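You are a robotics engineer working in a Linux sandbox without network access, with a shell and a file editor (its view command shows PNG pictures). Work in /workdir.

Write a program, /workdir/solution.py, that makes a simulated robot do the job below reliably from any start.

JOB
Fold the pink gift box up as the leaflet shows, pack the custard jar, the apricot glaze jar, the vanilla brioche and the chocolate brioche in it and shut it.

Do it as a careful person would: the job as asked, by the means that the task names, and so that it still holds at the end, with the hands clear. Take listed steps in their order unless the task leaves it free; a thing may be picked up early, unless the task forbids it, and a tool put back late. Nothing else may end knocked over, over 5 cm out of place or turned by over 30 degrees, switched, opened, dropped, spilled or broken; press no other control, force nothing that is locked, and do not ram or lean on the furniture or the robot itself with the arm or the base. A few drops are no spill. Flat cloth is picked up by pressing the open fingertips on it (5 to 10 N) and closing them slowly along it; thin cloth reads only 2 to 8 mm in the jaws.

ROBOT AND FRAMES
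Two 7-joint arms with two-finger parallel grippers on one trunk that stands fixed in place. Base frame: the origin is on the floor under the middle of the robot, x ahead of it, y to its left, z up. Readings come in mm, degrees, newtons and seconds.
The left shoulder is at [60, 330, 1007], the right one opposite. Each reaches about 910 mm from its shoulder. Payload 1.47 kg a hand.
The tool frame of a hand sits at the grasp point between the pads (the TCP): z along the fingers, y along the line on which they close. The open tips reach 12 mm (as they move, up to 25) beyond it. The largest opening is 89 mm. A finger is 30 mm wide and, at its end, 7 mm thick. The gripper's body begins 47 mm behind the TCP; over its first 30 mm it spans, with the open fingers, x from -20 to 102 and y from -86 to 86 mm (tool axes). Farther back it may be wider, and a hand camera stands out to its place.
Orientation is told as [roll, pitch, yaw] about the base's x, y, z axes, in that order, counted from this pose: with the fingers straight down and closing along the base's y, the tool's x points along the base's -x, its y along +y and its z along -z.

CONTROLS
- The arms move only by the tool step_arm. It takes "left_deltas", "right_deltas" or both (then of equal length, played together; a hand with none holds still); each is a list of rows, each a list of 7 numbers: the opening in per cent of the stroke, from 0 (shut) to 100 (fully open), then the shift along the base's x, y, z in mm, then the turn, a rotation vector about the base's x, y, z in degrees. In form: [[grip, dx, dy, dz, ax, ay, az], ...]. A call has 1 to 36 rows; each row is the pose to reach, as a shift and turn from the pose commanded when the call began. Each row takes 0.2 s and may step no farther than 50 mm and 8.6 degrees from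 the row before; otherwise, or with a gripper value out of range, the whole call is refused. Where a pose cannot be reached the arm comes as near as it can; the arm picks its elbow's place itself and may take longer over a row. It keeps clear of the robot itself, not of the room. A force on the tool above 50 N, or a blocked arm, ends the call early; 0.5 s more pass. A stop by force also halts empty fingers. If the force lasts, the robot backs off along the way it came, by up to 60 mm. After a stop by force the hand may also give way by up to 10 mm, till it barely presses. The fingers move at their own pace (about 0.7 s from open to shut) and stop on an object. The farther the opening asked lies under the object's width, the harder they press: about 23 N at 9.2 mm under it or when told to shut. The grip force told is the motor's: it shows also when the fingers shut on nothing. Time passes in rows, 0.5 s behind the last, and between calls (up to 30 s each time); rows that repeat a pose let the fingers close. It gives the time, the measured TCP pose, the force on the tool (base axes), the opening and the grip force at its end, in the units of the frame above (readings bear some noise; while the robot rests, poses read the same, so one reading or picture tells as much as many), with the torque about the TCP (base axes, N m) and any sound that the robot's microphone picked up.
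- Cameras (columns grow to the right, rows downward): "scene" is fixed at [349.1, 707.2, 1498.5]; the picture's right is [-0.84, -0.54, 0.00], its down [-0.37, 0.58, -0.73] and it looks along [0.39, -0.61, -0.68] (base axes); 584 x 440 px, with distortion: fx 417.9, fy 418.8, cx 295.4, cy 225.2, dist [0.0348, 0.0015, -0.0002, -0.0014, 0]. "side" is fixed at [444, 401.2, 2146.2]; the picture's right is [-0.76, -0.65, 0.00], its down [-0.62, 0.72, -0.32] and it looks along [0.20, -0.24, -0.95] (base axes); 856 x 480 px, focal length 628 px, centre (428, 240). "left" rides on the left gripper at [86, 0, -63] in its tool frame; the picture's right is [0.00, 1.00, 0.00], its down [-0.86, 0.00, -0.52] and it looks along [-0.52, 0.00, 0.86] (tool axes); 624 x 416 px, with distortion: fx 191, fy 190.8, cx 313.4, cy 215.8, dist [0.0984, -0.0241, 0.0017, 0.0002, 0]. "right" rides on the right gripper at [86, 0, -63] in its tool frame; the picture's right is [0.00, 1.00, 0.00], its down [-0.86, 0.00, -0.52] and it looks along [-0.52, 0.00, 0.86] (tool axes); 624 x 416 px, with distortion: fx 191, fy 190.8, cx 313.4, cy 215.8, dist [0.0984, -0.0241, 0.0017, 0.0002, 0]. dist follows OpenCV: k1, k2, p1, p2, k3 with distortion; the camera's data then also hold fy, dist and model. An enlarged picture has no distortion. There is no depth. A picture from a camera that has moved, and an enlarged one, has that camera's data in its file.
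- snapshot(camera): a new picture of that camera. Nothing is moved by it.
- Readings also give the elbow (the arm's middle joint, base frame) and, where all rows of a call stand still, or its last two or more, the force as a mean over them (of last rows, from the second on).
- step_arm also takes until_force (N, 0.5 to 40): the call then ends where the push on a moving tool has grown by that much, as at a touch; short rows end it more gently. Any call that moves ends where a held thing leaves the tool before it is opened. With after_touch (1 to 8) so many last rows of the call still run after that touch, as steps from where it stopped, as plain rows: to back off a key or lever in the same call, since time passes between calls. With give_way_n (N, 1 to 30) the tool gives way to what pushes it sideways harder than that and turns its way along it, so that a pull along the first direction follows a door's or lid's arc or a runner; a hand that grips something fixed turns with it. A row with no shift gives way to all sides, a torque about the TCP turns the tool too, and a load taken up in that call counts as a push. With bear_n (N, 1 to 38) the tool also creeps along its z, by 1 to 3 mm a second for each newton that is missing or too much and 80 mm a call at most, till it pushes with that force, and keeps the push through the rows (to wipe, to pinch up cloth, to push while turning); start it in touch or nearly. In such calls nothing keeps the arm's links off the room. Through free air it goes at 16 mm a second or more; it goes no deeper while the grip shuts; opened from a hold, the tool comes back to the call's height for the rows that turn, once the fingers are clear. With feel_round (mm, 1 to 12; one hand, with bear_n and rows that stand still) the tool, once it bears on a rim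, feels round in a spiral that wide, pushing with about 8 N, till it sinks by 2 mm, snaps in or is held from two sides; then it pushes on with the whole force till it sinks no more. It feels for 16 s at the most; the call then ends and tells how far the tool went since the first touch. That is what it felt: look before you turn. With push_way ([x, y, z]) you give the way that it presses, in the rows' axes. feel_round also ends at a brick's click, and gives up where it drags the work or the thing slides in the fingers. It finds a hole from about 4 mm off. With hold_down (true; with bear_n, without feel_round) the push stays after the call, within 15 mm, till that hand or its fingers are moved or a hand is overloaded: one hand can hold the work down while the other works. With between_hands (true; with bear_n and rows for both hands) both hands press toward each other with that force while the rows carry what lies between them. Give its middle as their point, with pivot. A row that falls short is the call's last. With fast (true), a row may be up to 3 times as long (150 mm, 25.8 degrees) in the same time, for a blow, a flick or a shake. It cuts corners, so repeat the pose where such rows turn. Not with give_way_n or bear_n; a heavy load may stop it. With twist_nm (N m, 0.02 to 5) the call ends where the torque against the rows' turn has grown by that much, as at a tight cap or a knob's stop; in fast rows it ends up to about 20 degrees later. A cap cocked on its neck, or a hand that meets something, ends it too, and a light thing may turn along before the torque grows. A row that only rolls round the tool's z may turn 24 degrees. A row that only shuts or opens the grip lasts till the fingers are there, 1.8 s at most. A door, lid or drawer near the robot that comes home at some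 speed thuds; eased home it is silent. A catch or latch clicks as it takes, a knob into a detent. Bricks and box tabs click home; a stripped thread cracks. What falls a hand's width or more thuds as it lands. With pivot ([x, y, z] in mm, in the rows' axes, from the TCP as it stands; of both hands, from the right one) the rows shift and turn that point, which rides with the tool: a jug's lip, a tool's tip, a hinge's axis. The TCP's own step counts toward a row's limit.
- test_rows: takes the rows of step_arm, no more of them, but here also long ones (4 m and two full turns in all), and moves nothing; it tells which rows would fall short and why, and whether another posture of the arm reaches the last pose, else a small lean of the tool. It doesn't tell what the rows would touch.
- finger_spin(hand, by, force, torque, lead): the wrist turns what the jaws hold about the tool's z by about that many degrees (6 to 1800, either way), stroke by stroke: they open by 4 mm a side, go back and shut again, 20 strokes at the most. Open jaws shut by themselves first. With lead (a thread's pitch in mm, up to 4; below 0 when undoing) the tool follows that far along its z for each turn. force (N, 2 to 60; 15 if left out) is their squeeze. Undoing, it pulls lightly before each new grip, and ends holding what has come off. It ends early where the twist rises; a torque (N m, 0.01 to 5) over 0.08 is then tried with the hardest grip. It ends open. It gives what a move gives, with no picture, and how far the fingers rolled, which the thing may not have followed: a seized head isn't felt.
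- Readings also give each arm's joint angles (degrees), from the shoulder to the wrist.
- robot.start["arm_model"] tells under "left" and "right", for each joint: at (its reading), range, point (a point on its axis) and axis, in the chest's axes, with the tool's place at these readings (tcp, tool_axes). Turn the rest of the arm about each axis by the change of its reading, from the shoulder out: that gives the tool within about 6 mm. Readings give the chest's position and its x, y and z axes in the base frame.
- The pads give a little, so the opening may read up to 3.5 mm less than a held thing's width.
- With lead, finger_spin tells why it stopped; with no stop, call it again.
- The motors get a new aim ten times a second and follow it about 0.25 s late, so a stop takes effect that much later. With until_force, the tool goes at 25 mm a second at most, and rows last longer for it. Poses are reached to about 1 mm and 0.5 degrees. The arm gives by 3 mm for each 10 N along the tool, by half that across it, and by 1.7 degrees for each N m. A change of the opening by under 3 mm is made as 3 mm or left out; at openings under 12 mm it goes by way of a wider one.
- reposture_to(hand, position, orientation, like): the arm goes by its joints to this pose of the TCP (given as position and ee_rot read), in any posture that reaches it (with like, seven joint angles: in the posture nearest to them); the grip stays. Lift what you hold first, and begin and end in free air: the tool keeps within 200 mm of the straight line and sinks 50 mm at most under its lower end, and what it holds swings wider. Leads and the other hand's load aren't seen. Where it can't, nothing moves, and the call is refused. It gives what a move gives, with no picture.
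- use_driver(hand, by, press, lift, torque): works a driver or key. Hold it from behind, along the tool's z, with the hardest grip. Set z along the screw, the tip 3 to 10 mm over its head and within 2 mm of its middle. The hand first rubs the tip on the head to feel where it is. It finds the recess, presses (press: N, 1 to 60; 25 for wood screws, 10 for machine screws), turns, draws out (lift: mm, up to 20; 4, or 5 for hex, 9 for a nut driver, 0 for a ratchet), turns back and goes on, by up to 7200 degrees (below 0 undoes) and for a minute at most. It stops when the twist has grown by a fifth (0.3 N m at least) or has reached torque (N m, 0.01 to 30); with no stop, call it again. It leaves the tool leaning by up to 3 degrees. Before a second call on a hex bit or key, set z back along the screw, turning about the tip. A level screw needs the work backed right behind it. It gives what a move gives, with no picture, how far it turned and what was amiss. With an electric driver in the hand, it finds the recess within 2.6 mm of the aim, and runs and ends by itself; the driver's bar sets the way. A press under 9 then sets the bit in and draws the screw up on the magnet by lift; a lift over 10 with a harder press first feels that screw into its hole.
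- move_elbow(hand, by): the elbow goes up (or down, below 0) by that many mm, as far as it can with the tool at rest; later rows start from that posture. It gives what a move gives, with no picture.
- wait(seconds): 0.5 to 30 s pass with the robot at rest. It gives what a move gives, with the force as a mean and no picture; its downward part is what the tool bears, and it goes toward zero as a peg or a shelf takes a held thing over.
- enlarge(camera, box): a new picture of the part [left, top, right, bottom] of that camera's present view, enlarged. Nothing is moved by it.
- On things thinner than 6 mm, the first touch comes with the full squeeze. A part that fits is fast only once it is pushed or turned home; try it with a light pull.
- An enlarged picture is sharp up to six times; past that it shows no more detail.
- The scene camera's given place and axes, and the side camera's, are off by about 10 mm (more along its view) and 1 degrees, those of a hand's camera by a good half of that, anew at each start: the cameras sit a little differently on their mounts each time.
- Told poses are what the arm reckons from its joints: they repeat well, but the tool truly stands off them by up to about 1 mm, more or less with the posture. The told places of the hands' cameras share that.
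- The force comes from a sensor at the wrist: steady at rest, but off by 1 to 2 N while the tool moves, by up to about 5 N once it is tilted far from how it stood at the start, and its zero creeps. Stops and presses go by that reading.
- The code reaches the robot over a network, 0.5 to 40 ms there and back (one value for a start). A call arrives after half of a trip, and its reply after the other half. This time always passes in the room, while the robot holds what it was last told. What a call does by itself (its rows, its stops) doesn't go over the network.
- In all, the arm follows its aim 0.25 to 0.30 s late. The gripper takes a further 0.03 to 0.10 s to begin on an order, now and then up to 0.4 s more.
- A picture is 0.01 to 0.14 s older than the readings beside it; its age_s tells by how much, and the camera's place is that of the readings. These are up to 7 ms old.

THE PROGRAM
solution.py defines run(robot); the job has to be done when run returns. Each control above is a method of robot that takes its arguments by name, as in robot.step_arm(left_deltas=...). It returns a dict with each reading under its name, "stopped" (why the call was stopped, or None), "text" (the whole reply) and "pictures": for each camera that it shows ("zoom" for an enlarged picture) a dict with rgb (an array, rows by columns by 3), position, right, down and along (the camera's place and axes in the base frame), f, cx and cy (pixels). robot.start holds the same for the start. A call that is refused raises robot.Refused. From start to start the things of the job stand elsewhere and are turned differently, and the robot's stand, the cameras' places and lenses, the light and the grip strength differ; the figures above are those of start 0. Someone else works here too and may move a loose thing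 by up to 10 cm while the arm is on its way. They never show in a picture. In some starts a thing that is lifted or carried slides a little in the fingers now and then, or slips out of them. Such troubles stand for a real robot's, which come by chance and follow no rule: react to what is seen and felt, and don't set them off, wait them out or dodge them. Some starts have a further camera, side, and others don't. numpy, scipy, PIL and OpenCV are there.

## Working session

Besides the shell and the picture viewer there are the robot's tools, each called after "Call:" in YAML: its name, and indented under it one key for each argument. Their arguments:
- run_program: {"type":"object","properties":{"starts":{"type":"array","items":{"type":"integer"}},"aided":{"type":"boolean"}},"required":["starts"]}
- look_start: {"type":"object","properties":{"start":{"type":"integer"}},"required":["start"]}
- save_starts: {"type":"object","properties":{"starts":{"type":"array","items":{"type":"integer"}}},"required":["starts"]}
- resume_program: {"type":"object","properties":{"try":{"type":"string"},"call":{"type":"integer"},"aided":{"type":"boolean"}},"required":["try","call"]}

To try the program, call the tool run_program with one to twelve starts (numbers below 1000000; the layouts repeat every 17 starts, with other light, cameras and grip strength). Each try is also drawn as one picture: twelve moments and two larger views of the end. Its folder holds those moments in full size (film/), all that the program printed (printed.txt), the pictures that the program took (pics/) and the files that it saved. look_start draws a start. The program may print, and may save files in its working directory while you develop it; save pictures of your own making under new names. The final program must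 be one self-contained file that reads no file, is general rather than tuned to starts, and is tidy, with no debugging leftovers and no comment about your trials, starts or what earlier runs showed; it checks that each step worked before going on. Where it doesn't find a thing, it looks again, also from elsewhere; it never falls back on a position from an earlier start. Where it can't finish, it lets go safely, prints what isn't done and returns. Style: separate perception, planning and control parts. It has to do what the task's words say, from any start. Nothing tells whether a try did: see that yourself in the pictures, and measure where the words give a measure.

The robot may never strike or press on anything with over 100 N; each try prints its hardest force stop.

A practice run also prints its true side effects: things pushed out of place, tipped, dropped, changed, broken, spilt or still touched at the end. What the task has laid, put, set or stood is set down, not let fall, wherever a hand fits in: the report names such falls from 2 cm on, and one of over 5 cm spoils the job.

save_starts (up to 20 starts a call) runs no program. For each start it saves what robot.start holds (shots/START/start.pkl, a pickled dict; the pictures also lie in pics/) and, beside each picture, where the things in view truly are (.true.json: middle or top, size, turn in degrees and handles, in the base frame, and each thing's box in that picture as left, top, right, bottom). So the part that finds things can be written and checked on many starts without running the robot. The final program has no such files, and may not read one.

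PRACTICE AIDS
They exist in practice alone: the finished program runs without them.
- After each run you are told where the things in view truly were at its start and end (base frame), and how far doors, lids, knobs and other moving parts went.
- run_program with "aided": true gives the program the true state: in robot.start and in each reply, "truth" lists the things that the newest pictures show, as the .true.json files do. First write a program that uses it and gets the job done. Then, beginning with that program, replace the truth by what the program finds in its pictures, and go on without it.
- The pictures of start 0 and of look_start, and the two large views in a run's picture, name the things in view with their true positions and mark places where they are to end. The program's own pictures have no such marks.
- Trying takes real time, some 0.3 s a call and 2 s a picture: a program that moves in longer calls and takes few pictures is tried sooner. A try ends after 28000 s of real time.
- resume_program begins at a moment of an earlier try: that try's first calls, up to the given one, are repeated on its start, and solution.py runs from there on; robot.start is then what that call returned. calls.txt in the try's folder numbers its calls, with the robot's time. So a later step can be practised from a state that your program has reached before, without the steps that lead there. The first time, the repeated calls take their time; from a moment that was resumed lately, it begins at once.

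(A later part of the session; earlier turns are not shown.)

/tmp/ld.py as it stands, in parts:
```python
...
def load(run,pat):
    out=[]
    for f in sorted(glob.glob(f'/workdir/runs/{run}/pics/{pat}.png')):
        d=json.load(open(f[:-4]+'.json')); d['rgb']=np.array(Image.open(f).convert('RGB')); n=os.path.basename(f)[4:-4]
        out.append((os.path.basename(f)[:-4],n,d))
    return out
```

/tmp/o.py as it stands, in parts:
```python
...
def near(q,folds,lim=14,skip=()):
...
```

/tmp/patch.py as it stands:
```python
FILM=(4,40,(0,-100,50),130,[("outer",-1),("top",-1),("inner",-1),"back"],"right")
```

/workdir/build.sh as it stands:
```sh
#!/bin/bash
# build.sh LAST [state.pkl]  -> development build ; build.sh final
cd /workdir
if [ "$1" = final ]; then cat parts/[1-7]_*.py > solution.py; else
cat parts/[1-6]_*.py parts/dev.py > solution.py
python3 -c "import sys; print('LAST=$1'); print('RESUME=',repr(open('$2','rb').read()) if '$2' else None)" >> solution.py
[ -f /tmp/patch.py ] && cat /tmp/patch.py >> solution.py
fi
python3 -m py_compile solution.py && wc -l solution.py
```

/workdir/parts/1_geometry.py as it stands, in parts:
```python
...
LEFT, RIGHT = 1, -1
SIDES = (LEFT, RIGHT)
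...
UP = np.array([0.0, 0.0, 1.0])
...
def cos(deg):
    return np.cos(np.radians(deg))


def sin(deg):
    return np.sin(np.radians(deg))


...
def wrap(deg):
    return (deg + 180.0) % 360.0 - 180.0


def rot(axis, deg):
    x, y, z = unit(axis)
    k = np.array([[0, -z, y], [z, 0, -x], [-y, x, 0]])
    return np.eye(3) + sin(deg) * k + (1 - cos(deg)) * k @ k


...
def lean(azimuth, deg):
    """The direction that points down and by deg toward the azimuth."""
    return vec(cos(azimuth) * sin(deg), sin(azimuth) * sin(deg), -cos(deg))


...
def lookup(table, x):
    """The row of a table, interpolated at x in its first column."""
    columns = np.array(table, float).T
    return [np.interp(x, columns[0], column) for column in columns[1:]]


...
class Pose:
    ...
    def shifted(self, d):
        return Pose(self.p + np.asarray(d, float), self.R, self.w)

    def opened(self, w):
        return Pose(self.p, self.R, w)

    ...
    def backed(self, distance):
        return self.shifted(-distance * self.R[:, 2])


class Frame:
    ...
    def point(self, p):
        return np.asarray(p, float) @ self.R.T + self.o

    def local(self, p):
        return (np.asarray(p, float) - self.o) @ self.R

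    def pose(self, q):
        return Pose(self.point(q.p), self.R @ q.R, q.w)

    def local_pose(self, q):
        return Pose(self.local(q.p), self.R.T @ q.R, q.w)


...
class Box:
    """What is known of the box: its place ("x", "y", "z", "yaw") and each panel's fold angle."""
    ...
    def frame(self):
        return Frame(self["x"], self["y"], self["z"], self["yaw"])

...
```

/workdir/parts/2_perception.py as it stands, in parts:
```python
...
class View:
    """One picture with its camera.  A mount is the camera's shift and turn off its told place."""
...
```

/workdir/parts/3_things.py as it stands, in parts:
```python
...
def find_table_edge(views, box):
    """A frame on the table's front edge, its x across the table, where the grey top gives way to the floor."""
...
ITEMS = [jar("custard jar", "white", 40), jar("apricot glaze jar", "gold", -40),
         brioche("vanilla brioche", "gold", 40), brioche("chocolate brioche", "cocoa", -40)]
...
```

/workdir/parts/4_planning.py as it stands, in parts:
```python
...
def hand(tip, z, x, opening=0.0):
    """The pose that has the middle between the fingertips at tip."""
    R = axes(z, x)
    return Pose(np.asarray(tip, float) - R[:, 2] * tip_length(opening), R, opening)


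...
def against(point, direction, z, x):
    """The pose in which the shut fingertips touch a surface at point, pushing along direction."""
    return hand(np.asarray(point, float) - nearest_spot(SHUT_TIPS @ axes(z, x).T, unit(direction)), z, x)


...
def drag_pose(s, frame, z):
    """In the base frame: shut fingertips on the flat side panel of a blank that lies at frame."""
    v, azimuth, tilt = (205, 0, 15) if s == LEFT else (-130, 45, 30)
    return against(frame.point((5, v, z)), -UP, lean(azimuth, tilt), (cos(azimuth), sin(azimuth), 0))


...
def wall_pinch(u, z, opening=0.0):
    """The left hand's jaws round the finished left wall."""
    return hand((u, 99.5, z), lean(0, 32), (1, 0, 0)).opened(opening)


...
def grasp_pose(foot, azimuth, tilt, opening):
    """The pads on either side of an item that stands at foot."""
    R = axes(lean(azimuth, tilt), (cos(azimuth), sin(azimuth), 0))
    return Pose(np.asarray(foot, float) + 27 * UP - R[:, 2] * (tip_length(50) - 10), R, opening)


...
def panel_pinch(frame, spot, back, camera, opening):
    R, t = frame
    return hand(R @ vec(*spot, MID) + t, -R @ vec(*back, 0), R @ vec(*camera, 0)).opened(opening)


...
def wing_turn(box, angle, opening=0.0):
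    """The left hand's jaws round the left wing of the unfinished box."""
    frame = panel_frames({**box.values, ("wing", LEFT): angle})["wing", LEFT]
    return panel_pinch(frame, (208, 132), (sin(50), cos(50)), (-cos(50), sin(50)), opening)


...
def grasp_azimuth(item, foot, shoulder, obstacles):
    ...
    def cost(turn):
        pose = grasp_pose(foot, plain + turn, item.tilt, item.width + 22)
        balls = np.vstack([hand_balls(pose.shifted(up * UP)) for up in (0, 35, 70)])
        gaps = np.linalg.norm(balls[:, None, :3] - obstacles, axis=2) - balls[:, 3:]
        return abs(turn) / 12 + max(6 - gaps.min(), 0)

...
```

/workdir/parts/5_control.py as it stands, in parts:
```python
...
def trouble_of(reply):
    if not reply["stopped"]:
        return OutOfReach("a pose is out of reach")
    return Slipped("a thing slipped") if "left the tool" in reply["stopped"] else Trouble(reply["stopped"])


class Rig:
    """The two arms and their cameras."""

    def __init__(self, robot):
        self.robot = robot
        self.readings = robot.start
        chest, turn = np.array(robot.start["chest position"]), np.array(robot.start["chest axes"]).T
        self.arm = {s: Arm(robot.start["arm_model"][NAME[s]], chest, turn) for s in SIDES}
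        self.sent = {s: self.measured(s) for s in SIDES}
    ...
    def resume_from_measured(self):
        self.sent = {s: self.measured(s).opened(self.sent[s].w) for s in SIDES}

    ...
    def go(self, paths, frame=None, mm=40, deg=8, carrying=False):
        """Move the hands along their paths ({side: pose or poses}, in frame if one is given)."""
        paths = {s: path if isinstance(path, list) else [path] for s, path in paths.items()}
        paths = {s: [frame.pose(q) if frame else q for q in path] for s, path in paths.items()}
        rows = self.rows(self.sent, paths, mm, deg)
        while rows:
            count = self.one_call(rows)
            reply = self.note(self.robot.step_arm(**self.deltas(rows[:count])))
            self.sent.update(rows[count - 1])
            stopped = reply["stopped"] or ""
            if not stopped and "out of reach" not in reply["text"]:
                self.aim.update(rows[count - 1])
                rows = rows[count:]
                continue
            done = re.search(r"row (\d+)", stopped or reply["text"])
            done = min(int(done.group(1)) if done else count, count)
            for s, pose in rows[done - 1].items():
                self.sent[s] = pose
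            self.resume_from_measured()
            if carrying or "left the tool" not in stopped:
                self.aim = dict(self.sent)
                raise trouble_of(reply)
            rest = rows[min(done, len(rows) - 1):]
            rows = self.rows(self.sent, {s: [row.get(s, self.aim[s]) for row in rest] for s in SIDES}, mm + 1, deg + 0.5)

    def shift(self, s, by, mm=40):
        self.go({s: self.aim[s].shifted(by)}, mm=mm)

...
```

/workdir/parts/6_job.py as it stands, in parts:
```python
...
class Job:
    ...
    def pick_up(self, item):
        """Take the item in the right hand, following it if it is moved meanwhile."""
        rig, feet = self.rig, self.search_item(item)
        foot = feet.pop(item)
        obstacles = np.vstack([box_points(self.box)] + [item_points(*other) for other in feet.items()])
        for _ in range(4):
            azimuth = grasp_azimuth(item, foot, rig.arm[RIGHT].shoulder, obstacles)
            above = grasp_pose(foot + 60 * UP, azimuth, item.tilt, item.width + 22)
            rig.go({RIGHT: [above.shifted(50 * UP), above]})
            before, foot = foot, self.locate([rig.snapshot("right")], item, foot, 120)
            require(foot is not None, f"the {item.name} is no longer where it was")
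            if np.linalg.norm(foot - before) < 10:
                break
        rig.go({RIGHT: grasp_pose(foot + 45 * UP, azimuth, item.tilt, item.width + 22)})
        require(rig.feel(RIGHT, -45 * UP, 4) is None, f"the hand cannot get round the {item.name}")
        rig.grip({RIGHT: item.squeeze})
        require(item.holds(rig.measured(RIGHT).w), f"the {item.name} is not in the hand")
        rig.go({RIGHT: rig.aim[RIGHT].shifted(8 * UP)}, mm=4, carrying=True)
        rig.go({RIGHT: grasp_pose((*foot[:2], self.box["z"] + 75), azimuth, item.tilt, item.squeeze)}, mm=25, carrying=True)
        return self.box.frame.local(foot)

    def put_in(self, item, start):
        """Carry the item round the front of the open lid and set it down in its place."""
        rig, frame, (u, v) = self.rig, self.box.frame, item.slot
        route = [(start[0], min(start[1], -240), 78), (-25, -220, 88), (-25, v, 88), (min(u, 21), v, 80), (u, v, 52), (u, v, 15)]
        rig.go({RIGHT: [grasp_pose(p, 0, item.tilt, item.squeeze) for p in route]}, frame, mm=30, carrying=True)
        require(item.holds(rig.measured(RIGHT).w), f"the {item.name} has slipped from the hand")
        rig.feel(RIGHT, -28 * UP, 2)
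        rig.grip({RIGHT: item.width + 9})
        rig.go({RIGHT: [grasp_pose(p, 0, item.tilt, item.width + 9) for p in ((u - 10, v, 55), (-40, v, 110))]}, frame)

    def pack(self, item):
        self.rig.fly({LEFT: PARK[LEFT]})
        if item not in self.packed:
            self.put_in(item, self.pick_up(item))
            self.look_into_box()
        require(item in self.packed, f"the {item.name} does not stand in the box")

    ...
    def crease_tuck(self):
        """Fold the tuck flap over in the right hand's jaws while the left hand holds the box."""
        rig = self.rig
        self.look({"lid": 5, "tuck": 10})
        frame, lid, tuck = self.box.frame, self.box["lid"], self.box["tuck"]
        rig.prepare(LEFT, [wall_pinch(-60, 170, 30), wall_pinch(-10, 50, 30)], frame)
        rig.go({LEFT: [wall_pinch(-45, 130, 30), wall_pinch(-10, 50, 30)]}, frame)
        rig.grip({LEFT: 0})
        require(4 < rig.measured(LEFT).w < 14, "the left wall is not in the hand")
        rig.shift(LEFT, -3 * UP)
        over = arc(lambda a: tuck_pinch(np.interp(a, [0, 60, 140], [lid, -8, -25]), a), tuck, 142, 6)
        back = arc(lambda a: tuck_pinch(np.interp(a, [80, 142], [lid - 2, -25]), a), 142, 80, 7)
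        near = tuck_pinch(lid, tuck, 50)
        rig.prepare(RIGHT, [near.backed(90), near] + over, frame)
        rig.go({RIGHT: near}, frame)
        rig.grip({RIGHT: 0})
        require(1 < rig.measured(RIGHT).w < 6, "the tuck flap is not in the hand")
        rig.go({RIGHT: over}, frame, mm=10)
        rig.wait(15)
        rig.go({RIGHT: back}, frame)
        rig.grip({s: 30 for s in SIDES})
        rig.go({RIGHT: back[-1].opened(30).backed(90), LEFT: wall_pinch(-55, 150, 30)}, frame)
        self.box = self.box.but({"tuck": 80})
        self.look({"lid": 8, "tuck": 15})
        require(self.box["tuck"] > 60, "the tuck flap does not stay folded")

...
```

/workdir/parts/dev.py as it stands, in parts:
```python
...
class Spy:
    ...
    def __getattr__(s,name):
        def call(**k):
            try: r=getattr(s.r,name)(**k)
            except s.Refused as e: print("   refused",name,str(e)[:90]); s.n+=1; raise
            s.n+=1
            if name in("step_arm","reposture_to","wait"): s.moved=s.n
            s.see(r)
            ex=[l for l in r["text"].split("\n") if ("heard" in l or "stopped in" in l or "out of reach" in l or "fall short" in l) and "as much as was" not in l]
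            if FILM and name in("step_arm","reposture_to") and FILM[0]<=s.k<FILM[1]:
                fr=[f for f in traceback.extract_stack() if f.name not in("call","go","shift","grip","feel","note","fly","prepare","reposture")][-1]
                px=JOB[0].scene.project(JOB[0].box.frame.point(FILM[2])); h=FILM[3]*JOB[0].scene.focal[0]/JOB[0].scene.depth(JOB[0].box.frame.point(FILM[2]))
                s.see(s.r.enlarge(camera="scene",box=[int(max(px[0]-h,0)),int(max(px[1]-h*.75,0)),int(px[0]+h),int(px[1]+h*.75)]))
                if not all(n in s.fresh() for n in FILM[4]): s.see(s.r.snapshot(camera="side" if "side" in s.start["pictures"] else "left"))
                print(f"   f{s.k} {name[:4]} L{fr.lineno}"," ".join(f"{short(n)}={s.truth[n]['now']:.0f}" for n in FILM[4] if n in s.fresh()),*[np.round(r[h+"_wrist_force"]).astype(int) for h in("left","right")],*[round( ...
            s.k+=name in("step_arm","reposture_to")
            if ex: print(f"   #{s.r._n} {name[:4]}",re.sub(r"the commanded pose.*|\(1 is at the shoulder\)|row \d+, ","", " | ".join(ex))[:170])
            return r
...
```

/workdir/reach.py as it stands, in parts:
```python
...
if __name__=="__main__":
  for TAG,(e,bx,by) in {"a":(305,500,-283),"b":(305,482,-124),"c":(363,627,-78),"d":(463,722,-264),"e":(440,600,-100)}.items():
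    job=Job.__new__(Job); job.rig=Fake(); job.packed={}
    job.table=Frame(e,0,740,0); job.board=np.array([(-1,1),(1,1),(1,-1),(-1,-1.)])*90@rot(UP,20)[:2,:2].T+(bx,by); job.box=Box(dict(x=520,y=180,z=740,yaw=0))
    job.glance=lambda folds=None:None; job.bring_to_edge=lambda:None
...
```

Call:
resume_program:
  try: "064_start13"
  call: 231
  aided: true

```text
start 13: the program ran to its end; ended at 604 s after 91 calls; force stops 0; side effects: none; picture: runs/066_start13/film.png
truly, at the start (base frame, mm): pink gift box middle [526.0, 304.0, 741.0], turned -103.0 degrees; custard jar middle [689.0, -92.0, 774.0], turned 33.0 degrees; pink gift box inside top [530.0, 303.0, 743.0], turned -103.0 degrees; apricot glaze jar middle [565.0, -65.0, 774.0], turned 33.0 degrees; vanilla brioche middle [613.0, -141.0, 774.0], turned -147.0 degrees; chocolate brioche middle [640.0, -16.0, 774.0], turned -147.0 degrees; pink gift box front wall middle [429.0, 326.0, 741.0], turned to 0.0 degrees (shut 90.0, open 0.0); pink gift box right front ear middle [402.0, 200.0, 741.0], turned to -0.0 degrees (shut 90.0, open 0.0); pink gift box right outer wall middle [495.0, 168.0, 741.0], turned to 0.0 degrees (shut 90.0, open 0.0); small serving board middle [627.0, -79.0, 746.0], turned 33.0 degrees; pink gift box left front ear middle [459.0, 451.0, 741.0], turned to -0.0 degrees (shut 90.0, open 0.0); pink gift box right wall top middle [487.0, 130.0, 741.0], turned to 0.0 degrees (shut 90.0, open 0.0); pink gift box right inner wall middle [478.0, 93.0, 741.0], turned to 0.0 degrees (shut 90.0, open 0.0); pink gift box left outer wall middle [557.0, 439.0, 741.0], turned to 0.0 degrees (shut 90.0, open 0.0); pink gift box back wall middle [623.0, 282.0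, 741.0], turned to -0.0 degrees (shut 90.0, open 0.0); pink gift box right back ear middle [593.0, 157.0, 741.0], turned to 0.0 degrees (shut 90.0, open 0.0)
truly, at the end (base frame, mm): pink gift box middle [491.0, 251.0, 741.0], turned -90.0 degrees; custard jar middle [689.0, -92.0, 774.0], turned 33.0 degrees; pink gift box inside top [495.0, 251.0, 743.0], turned -90.0 degrees; apricot glaze jar middle [565.0, -65.0, 774.0], turned 33.0 degrees; vanilla brioche middle [613.0, -141.0, 774.0], turned -147.0 degrees; chocolate brioche middle [640.0, -16.0, 774.0], turned -147.0 degrees; pink gift box tuck flap middle [581.0, 251.0, 967.0], turned to -0.0 degrees (shut 90.0, open 0.0); pink gift box left lid wing middle [569.0, 370.0, 874.0], turned to -5.2 degrees (shut 90.0, open 0.0); pink gift box right lid wing middle [566.0, 132.0, 875.0], turned to 0.0 degrees (shut 90.0, open 0.0); pink gift box left wall top middle [491.0, 351.0, 812.0], turned to 93.9 degrees (shut 90.0, open 0.0); pink gift box right wall top middle [491.0, 151.0, 812.0], turned to 92.5 degrees (shut 90.0, open 0.0); pink gift box lid middle [566.0, 251.0, 874.0], turned to -8.7 degrees (shut 90.0, open 0.0); pink gift box right front ear middle [456.0, 151.0, 776.0], turned to 89.6 degrees (shut 90.0, open 0.0); pink gift box left front ear middle [456.0, 351.0, 776.0], turned to 89.6 degrees (shut 90.0, open 0.0); pink gift box right outer wall middle [491.0, 148.0, 777.0], turned to 89.6 degrees (shut 90.0, open 0.0); pink gift box left outer wall middle [491.0, 355.0, 777.0], turned to 89.6 degrees (shut 90.0, open 0.0)
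truly, parts that move: pink gift box front wall turns from 90 (shut) to 0 (open) degrees: 0 at the start, -4.7 to 134.2 on the way, 90.3 at the end; pink gift box right front ear turns from 90 (shut) to 0 (open) degrees: -0 at the start, -0.3 to 138.3 on the way, 89.6 at the end; pink gift box right outer wall turns from 90 (shut) to 0 (open) degrees: 0 at the start, 0 to 90.4 on the way, 89.6 at the end; pink gift box left front ear turns from 90 (shut) to 0 (open) degrees: -0 at the start, -0.4 to 140.3 on the way, 89.6 at the end; pink gift box right wall top turns from 90 (shut) to 0 (open) degrees: 0 at the start, 0 to 99.1 on the way, 92.5 at the end; pink gift box right inner wall turns from 90 (shut) to 0 (open) degrees: 0 at the start, 0 to 109.8 on the way, 86.9 at the end; pink gift box left outer wall turns from 90 (shut) to 0 (open) degrees: 0 at the start, 0 to 90.4 on the way, 89.6 at the end; pink gift box back wall turns from 90 (shut) to 0 (open) degrees: -0 at the start, -1 to 137.6 on the way, 89.2 at the end
  f8 step L1487 back=90 [-1  1  6] [-1  1  1] 3 0 799.3 931.5 [ 11  27   1 114 -92 -46 129]
   f9 step L1489 Rt=1 Ri=0 back=90 [ 0  1 -1] [-1  1  1] 3 0 809.2 821.3 [ 10  42   3 117 -76 -47 104]
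   f10 step L1490 Ro=0 Rt=1 Ri=0 back=90 [ 1  0 -2] [-1  1  1] 3 0 809.3 787.7 [ 14  50   4 109 -71 -44 103]
   f11 step L1491 Ro=16 Rt=8 Ri=7 back=90 [1 1 3] [-1  1  0] 3 0 799.5 787.9 [ 14  50   4 109 -71 -44 103]
   f12 step L1492 Ro=84 Rt=7 Ri=6 [1 1 3] [-1  0  1] 3 0 799.6 869.2 [ 39  42   4 118 -10 -47  74]
   f13 step L1495 Ro=86 Rt=5 Ri=4 [1 2 4] [-1  1  1] 3 0 799.3 869.4 [ 42  35   3 134  -8 -56  73]
   f14 step L1498 Ro=90 Rt=99 Ri=61 [1 0 4] [0 4 6] 3 30 799.3 801.1 [ 98  57 -53  91  17  44  48]
   f15 step L1498 Ro=90 Rt=85 Ri=81 [1 0 4] [-1  5  8] 3 26 799.2 801.8 [ 98  56 -53  93  17  42  48]
   f16 step L1499 Ro=90 Rt=70 Ri=110 [1 1 3] [-4 -3 13] 3 16 799.2 803.0 [ 98  56 -53  93  17  42  48]
   f17 step L1500 Ro=90 Rt=72 Ri=108 [2 1 3] [-7 -6 23] 3 16 799.2 802.6 [ 99  57 -54  93  18  43  47]
   f18 step L1501 Ro=90 Rt=76 Ri=103 [1 1 4] [-1  1  1] 3 40 799.2 802.9 [ 99  56 -54  94  19  41  47]
   f19 step L1502 Ro=90 Rt=77 Ri=102 [1 1 5] [-1  1  1] 3 40 799.2 878.6 [108  48 -60  96  13  51  49]
   f20 step L1503 Ro=90 Rt=77 Ri=102 [1 1 4] [-1  1  0] 3 0 799.2 848.6 [104  50 -57 104  20  27  48]
   f21 step L1504 Ro=90 Rt=92 Ri=87 [1 0 0] [-2  1  2] 3 0 799.2 839.9 [103  51 -56 105  20  25  49]
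   #61 step heard: click, click
   f22 step L1505 Rt=92 back=89 [ 1  1 -1] [-1  1  0] 3 0 799.2 936.0 [118  38 -71 113  13  32  49]
   f23 step L1512 Rt=92 [ 1  1 -1] [-1  2  1] 3 0 799.2 910.3 [102  44 -44 121  44 -28  96]
   f24 step L1513 Rt=92 Ri=87 [0 0 0] [-1  1  1] 3 0 799.2 910.0 [102  44 -43 121  46 -28  94]
   f25 step L1541 Ri=87 back=89 [ 1  1 -1] [0 1 0] 3 0 799.2 1078.7 [ 118   24 -152  119   11   83  -38]
   f26 repo L1541 Ri=87 back=89 [ 1  0 -1] [-1  1  0] 3 0 799.2 1079.9 [-26 -21  -1 119   0  82 -27]
   f27 step L1416 Ri=87 back=89 [ 1  0 -1] [-1  1  0] 40 0 799.2 1079.9 [-26 -21  -1 119   0  82 -27]
   f28 step L1417 Rt=92 [ 1  1 -1] [-1  1  0] 40 0 933.5 1079.9 [-26 -21  -1 119   0  82 -27]
   f29 step L1275 Ro=90 Rt=92 [ 1  0 -1] [-1  1  0] 88 80 1032.7 1019.6 [  4 -11  50 133  28  16 -23]
   f30 repo L1275 Ro=90 Rt=92 [ 1  0 -1] [-1  1  1] 88 80 1032.7 1019.6 [ 52  -7   1 134   6  13  -7]
  see #92 box 491.6,250.6,-0.0 ag0.97/528 err(0.6,-0.4,-0.0) lid=-9/-9 (Lt=90/94) Ro=92/90 Rt=90/92
== 7 done: folding the right wall resume 91 t=604
```

```bash
cd /workdir; rm /tmp/patch.py; cat > /tmp/a.py <<'E'
import glob,pickle,json,numpy as np
exec(''.join(open(f).read() for f in sorted(glob.glob('/workdir/parts/[1-4]_*.py'))))
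L=[]
for i in range(17):
    st=pickle.load(open(f'shots/{i}/start.pkl','rb'))
    T={}
    for f in glob.glob(f'shots/{i}/**/*.true.json',recursive=True):
        d=json.load(open(f)); d=d if isinstance(d,list) else d.get('things',d)
        for t in d: T[t['name']]=t
    b=T['pink gift box']; box=Box(dict(x=b['centre'][0],y=b['centre'][1],z=740,yaw=b['yaw']+90))
    views=[View(c,st['pictures'][c]) for c in ("left","right","scene")]
    tb=find_table_edge(views,box)
    its=[T[n.name] for n in ITEMS if n.name in T]; c=np.mean([t['centre'] for t in its],axis=0); yaw=its[0]['yaw']
    e=tb.point((0,box['y'],0))[0] if tb else -1
    L.append((i,round(e),round(box['x']),round(box['y']),round(wrap(box['yaw'])),round(c[0]),round(c[1]),round(yaw%90),len(its),"side" in st['pictures'])); print(L[-1])
pickle.dump(L,open('/workdir/src/layouts.pkl','wb'))
E
python3 /tmp/a.py
```

```text
(0, -1, 562, 131, 6, 722, -264, 5, 4, True)
(1, 408, 588, 241, -52, 583, -207, 40, 4, True)
(2, 321, 510, 241, -16, 598, -111, 3, 4, True)
(3, -1, 534, 247, 15, 572, -108, 16, 4, True)
(4, 380, 569, 332, 26, 510, -138, 47, 4, True)
(5, -1, 575, 218, 13, 620, -226, 43, 4, True)
(6, -1, 511, 21, 31, 426, -320, 6, 4, True)
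(7, -1, 467, 119, 30, 502, -283, 83, 4, True)
(8, -1, 523, 218, -38, 650, -274, 37, 4, True)
(9, 399, 594, 304, 18, 558, -89, 69, 4, True)
(10, -1, 525, 111, -23, 561, -270, 32, 4, True)
(11, -1, 550, 340, -17, 708, -111, 61, 4, True)
(12, 306, 475, 268, -12, 482, -124, 81, 4, True)
(13, -1, 526, 304, -13, 627, -78, 33, 4, True)
(14, 364, 520, 262, 16, 594, -156, 79, 4, True)
(15, 422, 552, 134, -26, 715, -236, 15, 4, True)
(16, 310, 447, 350, -2, 584, -142, 53, 4, True)
```

```bash
cd /workdir; python3 - <<'E'
p='parts/4_planning.py'; s=open(p).read()
s=s.replace('''    v, azimuth, tilt = (205, 0, 15) if s == LEFT else (-130, 45, 30)
    return against(frame.point((5, v, z)), -UP, lean(azimuth, tilt), (cos(azimuth), sin(azimuth), 0))''',
'''    tip = frame.point((5, 205 if s == LEFT else -130, z))
    azimuth, tilt = (0, np.interp(tip[0], [380, 560], [-15, 15])) if s == LEFT else (45, 30)
    return against(tip, -UP, lean(azimuth, tilt), (cos(azimuth), sin(azimuth), 0))''')
s=s.replace("panel_pinch(frame, (208, 132), (sin(50), cos(50)), (-cos(50), sin(50)), opening)","panel_pinch(frame, (212, 132), (sin(74), cos(74)), (-cos(74), sin(74)), opening)")
s=s.replace("return hand((u, 99.5, z), lean(0, 32), (1, 0, 0)).opened(opening)","return hand((u, 99.5, z), lean(0, 8), (-1, 0, 0)).opened(opening)")
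open(p,'w').write(s)
p='parts/6_job.py'; s=open(p).read()
s=s.replace("wall_pinch(-60, 170, 30), wall_pinch(-10, 50, 30)","wall_pinch(-45, 170, 30), wall_pinch(-25, 50, 30)").replace("[wall_pinch(-45, 130, 30), wall_pinch(-10, 50, 30)]","[wall_pinch(-30, 100, 30), wall_pinch(-25, 50, 30)]").replace("wall_pinch(-55, 150, 30)","wall_pinch(-40, 150, 30)")
open(p,'w').write(s)
p='reach.py'; s=open(p).read()
s=s.replace('for TAG,(e,bx,by) in {"a":(305,500,-283),"b":(305,482,-124),"c":(363,627,-78),"d":(463,722,-264),"e":(440,600,-100)}','for TAG,(e,bx,by,yw) in {"7":(312,502,-283,83),"12":(306,482,-124,81),"13":(363,627,-78,33),"0":(463,722,-264,5),"9":(399,558,-89,69),"11":(420,708,-111,61)}').replace("rot(UP,20)","rot(UP,yw)")
open(p,'w').write(s)
E
python3 reach.py 2 3 4 5 7 8 9 10 11 12 13 14; python3 dry.py 4 12 | cut -c1-190
```

```text
7 392,120,0 392,120,0 470,120,0 470,120,0 585,120,0 490,120,0
12 386,250,0 386,250,0 470,245,0 470,270,0 561,230,0 490,195,0
13 443,220,0 443,220,0 470,230,0 470,320,0 548,285,0 490,240,0
0 543,120,0 543,120,0 547,120,0 547,140,0 585,120,0 581,120,0
9 479,295,0 479,295,0 483,295,0 483,315,0 546,295,0 517,245,0
11 500,180,0 500,180,0 504,120,0 504,275,0 567,205,0 538,210,0
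2 r self.rig.fly({s: LOOK[s] for s in sides}, above)             7:fold162
2 l rig.go({LEFT: beside}, frame)                                9:far35
2 l rig.go({LEFT: [back_push(68).shifted(d) for d in ((0, 80, 20 9:X
3 r self.rig.fly({s: LOOK[s] for s in sides}, above)             7:fold162
4 l rig.prepare(s, [push(first).shifted(out + 110 * UP), push(fi 12:X 13:X 9:X
4 l rig.go({s: [push(first).shifted(out), push(first)]}, frame)  12:X 13:X 9:X
4 l rig.go({s: arc(push, first, 142, 8)}, frame, mm=12)          12:X 9:X
4 l rig.go({s: arc(push, 142, 60, 8) + [push(60).shifted(out + 4 9:X
4 l rig.shift(s, 100 * UP)                                       9:X
5 l rig.prepare(s, [front_pinch(s, angle, 45, 190), front_pinch( 7:fold158
9 r rig.go({RIGHT: [above.shifted(50 * UP), above]})             7:fold173 12:fold171
9 r rig.go({RIGHT: grasp_pose(foot + 45 * UP, azimuth, item.tilt 7:fold173 12:fold171
9 r require(rig.feel(RIGHT, -45 * UP, 4) is None, f"the hand can 7:fold170 12:fold168
9 r rig.grip({RIGHT: item.squeeze})                              7:fold170 12:fold168
9 r rig.go({RIGHT: rig.aim[RIGHT].shifted(8 * UP)}, mm=4, carryi 7:fold171 12:fold169
9 r rig.go({RIGHT: grasp_pose((*foot[:2], self.box["z"] + 75), a 7:fold174 12:fold171
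9 r rig.go({RIGHT: [grasp_pose(p, 0, item.tilt, item.squeeze) fo 7:fold174
11 r rig.go({RIGHT: [above.shifted(50 * UP), above]})             7:fold162
11 r rig.go({RIGHT: grasp_pose(foot + 45 * UP, azimuth, item.tilt 7:fold162
11 r require(rig.feel(RIGHT, -45 * UP, 4) is None, f"the hand can 7:fold162
11 r rig.grip({RIGHT: item.squeeze})                              7:fold162
11 r rig.go({RIGHT: rig.aim[RIGHT].shifted(8 * UP)}, mm=4, carryi 7:fold163
11 r rig.go({RIGHT: grasp_pose((*foot[:2], self.box["z"] + 75), a 7:fold162
11 r rig.go({RIGHT: [grasp_pose(p, 0, item.tilt, item.squeeze) fo 7:fold160
12 r rig.prepare(RIGHT, [near.backed(90), near] + over, frame)    0:far36
12 r rig.go({RIGHT: over}, frame, mm=10)                          7:r155b93
12 r rig.go({RIGHT: back}, frame)                                 7:r155b93
13 l rig.prepare(s, [near[s].backed(90), near[s]] + bend[s] + fol 0:X 9:far37 11:X
13 r rig.prepare(s, [near[s].backed(90), near[s]] + bend[s] + fol 0:far37
14 r rig.go({RIGHT: ready.shifted((-60, -110, 30))}, self.box.fra 7:fold173 12:fold159 0:fold162
4 folding the left ears
  rig.grip({s: 0})                                                       r.f front:-1 | r.link front:4
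  rig.go({s: [front_pinch(s, 90.5), front_pinch(s, 90.5).shifted((0, 0,  r.f front:-1 | r.link front:-1
  self.rig.go({s: [f.pose(held.shifted(UP)) for f in path] + [spot.pose( r.f front:-1 | r.link front:0 Rfe:3
  rig.grip({LEFT: 0})                                                    l.f Lw:-1
  rig.go({LEFT: arc(turn, self.box["wing", LEFT], -24) + arc(turn, -24,  l.f Lw:-1
  rig.grip({LEFT: 30})                                                   l.f Lw:-1
  rig.go({LEFT: turn(-5, 30).backed(80)}, frame)                         l.f Lw:-1
  rig.go({s: arc(push, first, 142, 8)}, frame, mm=12)                    l.f Lbe:-1
  rig.go({s: arc(push, first, 142, 8)}, frame, mm=12)                    l.f Lbe:5 Lfe:-1 | l.link Lfe:-1 | l.body Lfe:-1
  rig.go({s: arc(push, 142, 60, 8) + [push(60).shifted(out + 40 * UP)]}, l.f Lbe:5 Lfe:-1 | l.link Lfe:-0 | l.body Lfe:-1
12 folding the tuck flap
  rig.grip({LEFT: 0})                                                    l.f Lfe:-1 Lo:-1 Lt:-1 Li:-1
  rig.shift(LEFT, -3 * UP)                                               l.f Lfe:-1 Lo:-1 Lt:-1 Li:-1
  rig.grip({RIGHT: 0})                                                   r.f tuck:-1
  rig.go({RIGHT: over}, frame, mm=10)                                    r.f lid:-1 tuck:-1 Rw:4 | r.link Rw:4 | r.body Rw:-1
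  rig.go({RIGHT: back}, frame)                                           r.f lid:-1 Rw:4 | r.link Rw:4 | r.body Rw:-1
```

```bash
cd /workdir; python3 - <<'E'
p='parts/4_planning.py'; s=open(p).read()
s=s.replace('''    tip = frame.point((5, 205 if s == LEFT else -130, z))
    azimuth, tilt = (0, np.interp(tip[0], [380, 560], [-15, 15])) if s == LEFT else (45, 30)
    return against(tip, -UP,''','''    tip = frame.point((5, 205 if s == LEFT else -130, z))
    tilt, stiffer = lookup([(380, -15, 2.5), (560, 15, 0)], tip[0]) if s == LEFT else (30, 0)
    azimuth = 0 if s == LEFT else 45
    return against(tip + stiffer * UP, -UP,''')
s=s.replace('''    """In the base frame: shut fingertips on the flat side panel of a blank that lies at frame."""''','''    """In the base frame: shut fingertips on the flat side panel of a blank that lies at frame.

    Near its own shoulder the left arm is stiffer, so it presses less deep there, and leans outward.
    """''')
s=s.replace('''        return abs(turn) / 12 + max(6 - gaps.min(), 0)''','''        cramped = max(320 - np.linalg.norm(pose.backed(247).p - shoulder), 0)
        return abs(turn - 4) / 12 + max(6 - gaps.min(), 0) + cramped / 10''')
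open(p,'w').write(s)
p='parts/6_job.py'; s=open(p).read()
s=s.replace("[near[s].backed(90), near[s]] + bend[s]","[near[s].backed(55), near[s]] + bend[s]").replace("[near.backed(90), near] + over","[near.backed(60), near] + over").replace("ready.shifted((-60, -110, 30))","ready.shifted((-20, -110, 30))")
s=s.replace('''        return self.box.frame.local(foot)

    def put_in(self, item, start):''','''
    def put_in(self, item):''')
s=s.replace('''        route = [(start[0], min(start[1], -240), 78), (-25, -220, 88), (-25, v, 88), (min(u, 21), v, 80), (u, v, 52), (u, v, 15)]
        rig.go({RIGHT: [grasp_pose(p, 0, item.tilt, item.squeeze) for p in route]}, frame, mm=30, carrying=True)''','''        start = frame.local_pose(rig.aim[RIGHT])
        route = [(-25, -220, 88), (-25, v, 88), (min(u, 21), v, 80), (u, v, 52), (u, v, 15)]
        path = [start.shifted((0, min(-240 - start.p[1], 0), 3))] + [grasp_pose(p, 0, item.tilt, item.squeeze) for p in route]
        rig.go({RIGHT: path}, frame, mm=30, carrying=True)''')
s=s.replace("            self.put_in(item, self.pick_up(item))\n","            self.pick_up(item)\n            self.put_in(item)\n")
open(p,'w').write(s)
p='parts/5_control.py'; s=open(p).read()
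old=s[s.index('            done = re.search(r"row (\\d+)", stopped'):s.index('    def shift(self')]
new='''            done = re.search(r"row (\\d+)", stopped or reply["text"])
            done = min(int(done.group(1)) if done else count, count)
            self.sent.update(rows[done - 1])
            self.resume_from_measured()
            nearly = not stopped and falls_short_by_little(reply["text"])
            if not nearly and (carrying or "left the tool" not in stopped):
                self.aim = dict(self.sent)
                raise trouble_of(reply)
            self.aim.update(rows[done - 1])
            if nearly and done == len(rows):
                return
            rest = rows[min(done, len(rows) - 1):]
            rows = self.rows(self.sent, {s: [row.get(s, self.aim[s]) for row in rest] for s in SIDES}, mm + 1, deg + 0.5)

'''
s=s.replace(old,new)
s=s.replace('''class Rig:''','''def falls_short_by_little(text):
    misses = re.findall(r"short by ([\\d.]+) mm and ([\\d.]+) degrees", text)
    return bool(misses) and all(float(mm) <= 3 and float(deg) <= 6 for mm, deg in misses)


class Rig:''')
open(p,'w').write(s)
p='parts/dev.py'; s=open(p).read()
s=s.replace("            s.k+=name in","""            if name in("step_arm","wait") and max(np.linalg.norm(r[h+"_wrist_force"]) for h in("left","right"))>27: print(f"   F #{s.r._n} L{[f.lineno for f in traceback.extract_stack() if f.name not in('call','go','shift','grip','feel','wait')][-1]}",*[np.round(r[h+"_wrist_force"]).astype(int) for h in("left","right")])
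            s.k+=name in""")
open(p,'w').write(s)
E
grep -n "def go" -A32 parts/5_control.py | tail -22; ./build.sh 14
```

```text
153-                self.aim.update(rows[count - 1])
154-                rows = rows[count:]
155-                continue
156-            done = re.search(r"row (\d+)", stopped or reply["text"])
157-            done = min(int(done.group(1)) if done else count, count)
158-            self.sent.update(rows[done - 1])
159-            self.resume_from_measured()
160-            nearly = not stopped and falls_short_by_little(reply["text"])
161-            if not nearly and (carrying or "left the tool" not in stopped):
162-                self.aim = dict(self.sent)
163-                raise trouble_of(reply)
164-            self.aim.update(rows[done - 1])
165-            if nearly and done == len(rows):
166-                return
167-            rest = rows[min(done, len(rows) - 1):]
168-            rows = self.rows(self.sent, {s: [row.get(s, self.aim[s]) for row in rest] for s in SIDES}, mm + 1, deg + 0.5)
169-
170-    def shift(self, s, by, mm=40):
171-        self.go({s: self.aim[s].shifted(by)}, mm=mm)
172-
173-    def grip(self, openings):
174-        self.go({s: [self.aim[s].opened(w)] * 4 for s, w in openings.items()})
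1807 solution.py
```

```bash
cd /workdir; python3 - <<'E'
p='parts/5_control.py'; s=open(p).read()
s=s.replace('''        rows = self.rows(self.sent, paths, mm, deg)
        while rows:''','''        rows, hitches = self.rows(self.sent, paths, mm, deg), 0
        while rows:''')
s=s.replace('''            nearly = not stopped and falls_short_by_little(reply["text"])
            if not nearly and (carrying or "left the tool" not in stopped):''','''            nearly, hitches = not stopped and falls_short_by_little(reply["text"]), hitches + 1
            if hitches > 10 or not nearly and (carrying or "left the tool" not in stopped):''')
open(p,'w').write(s)
E
./build.sh 14
```

```text
1807 solution.py
```

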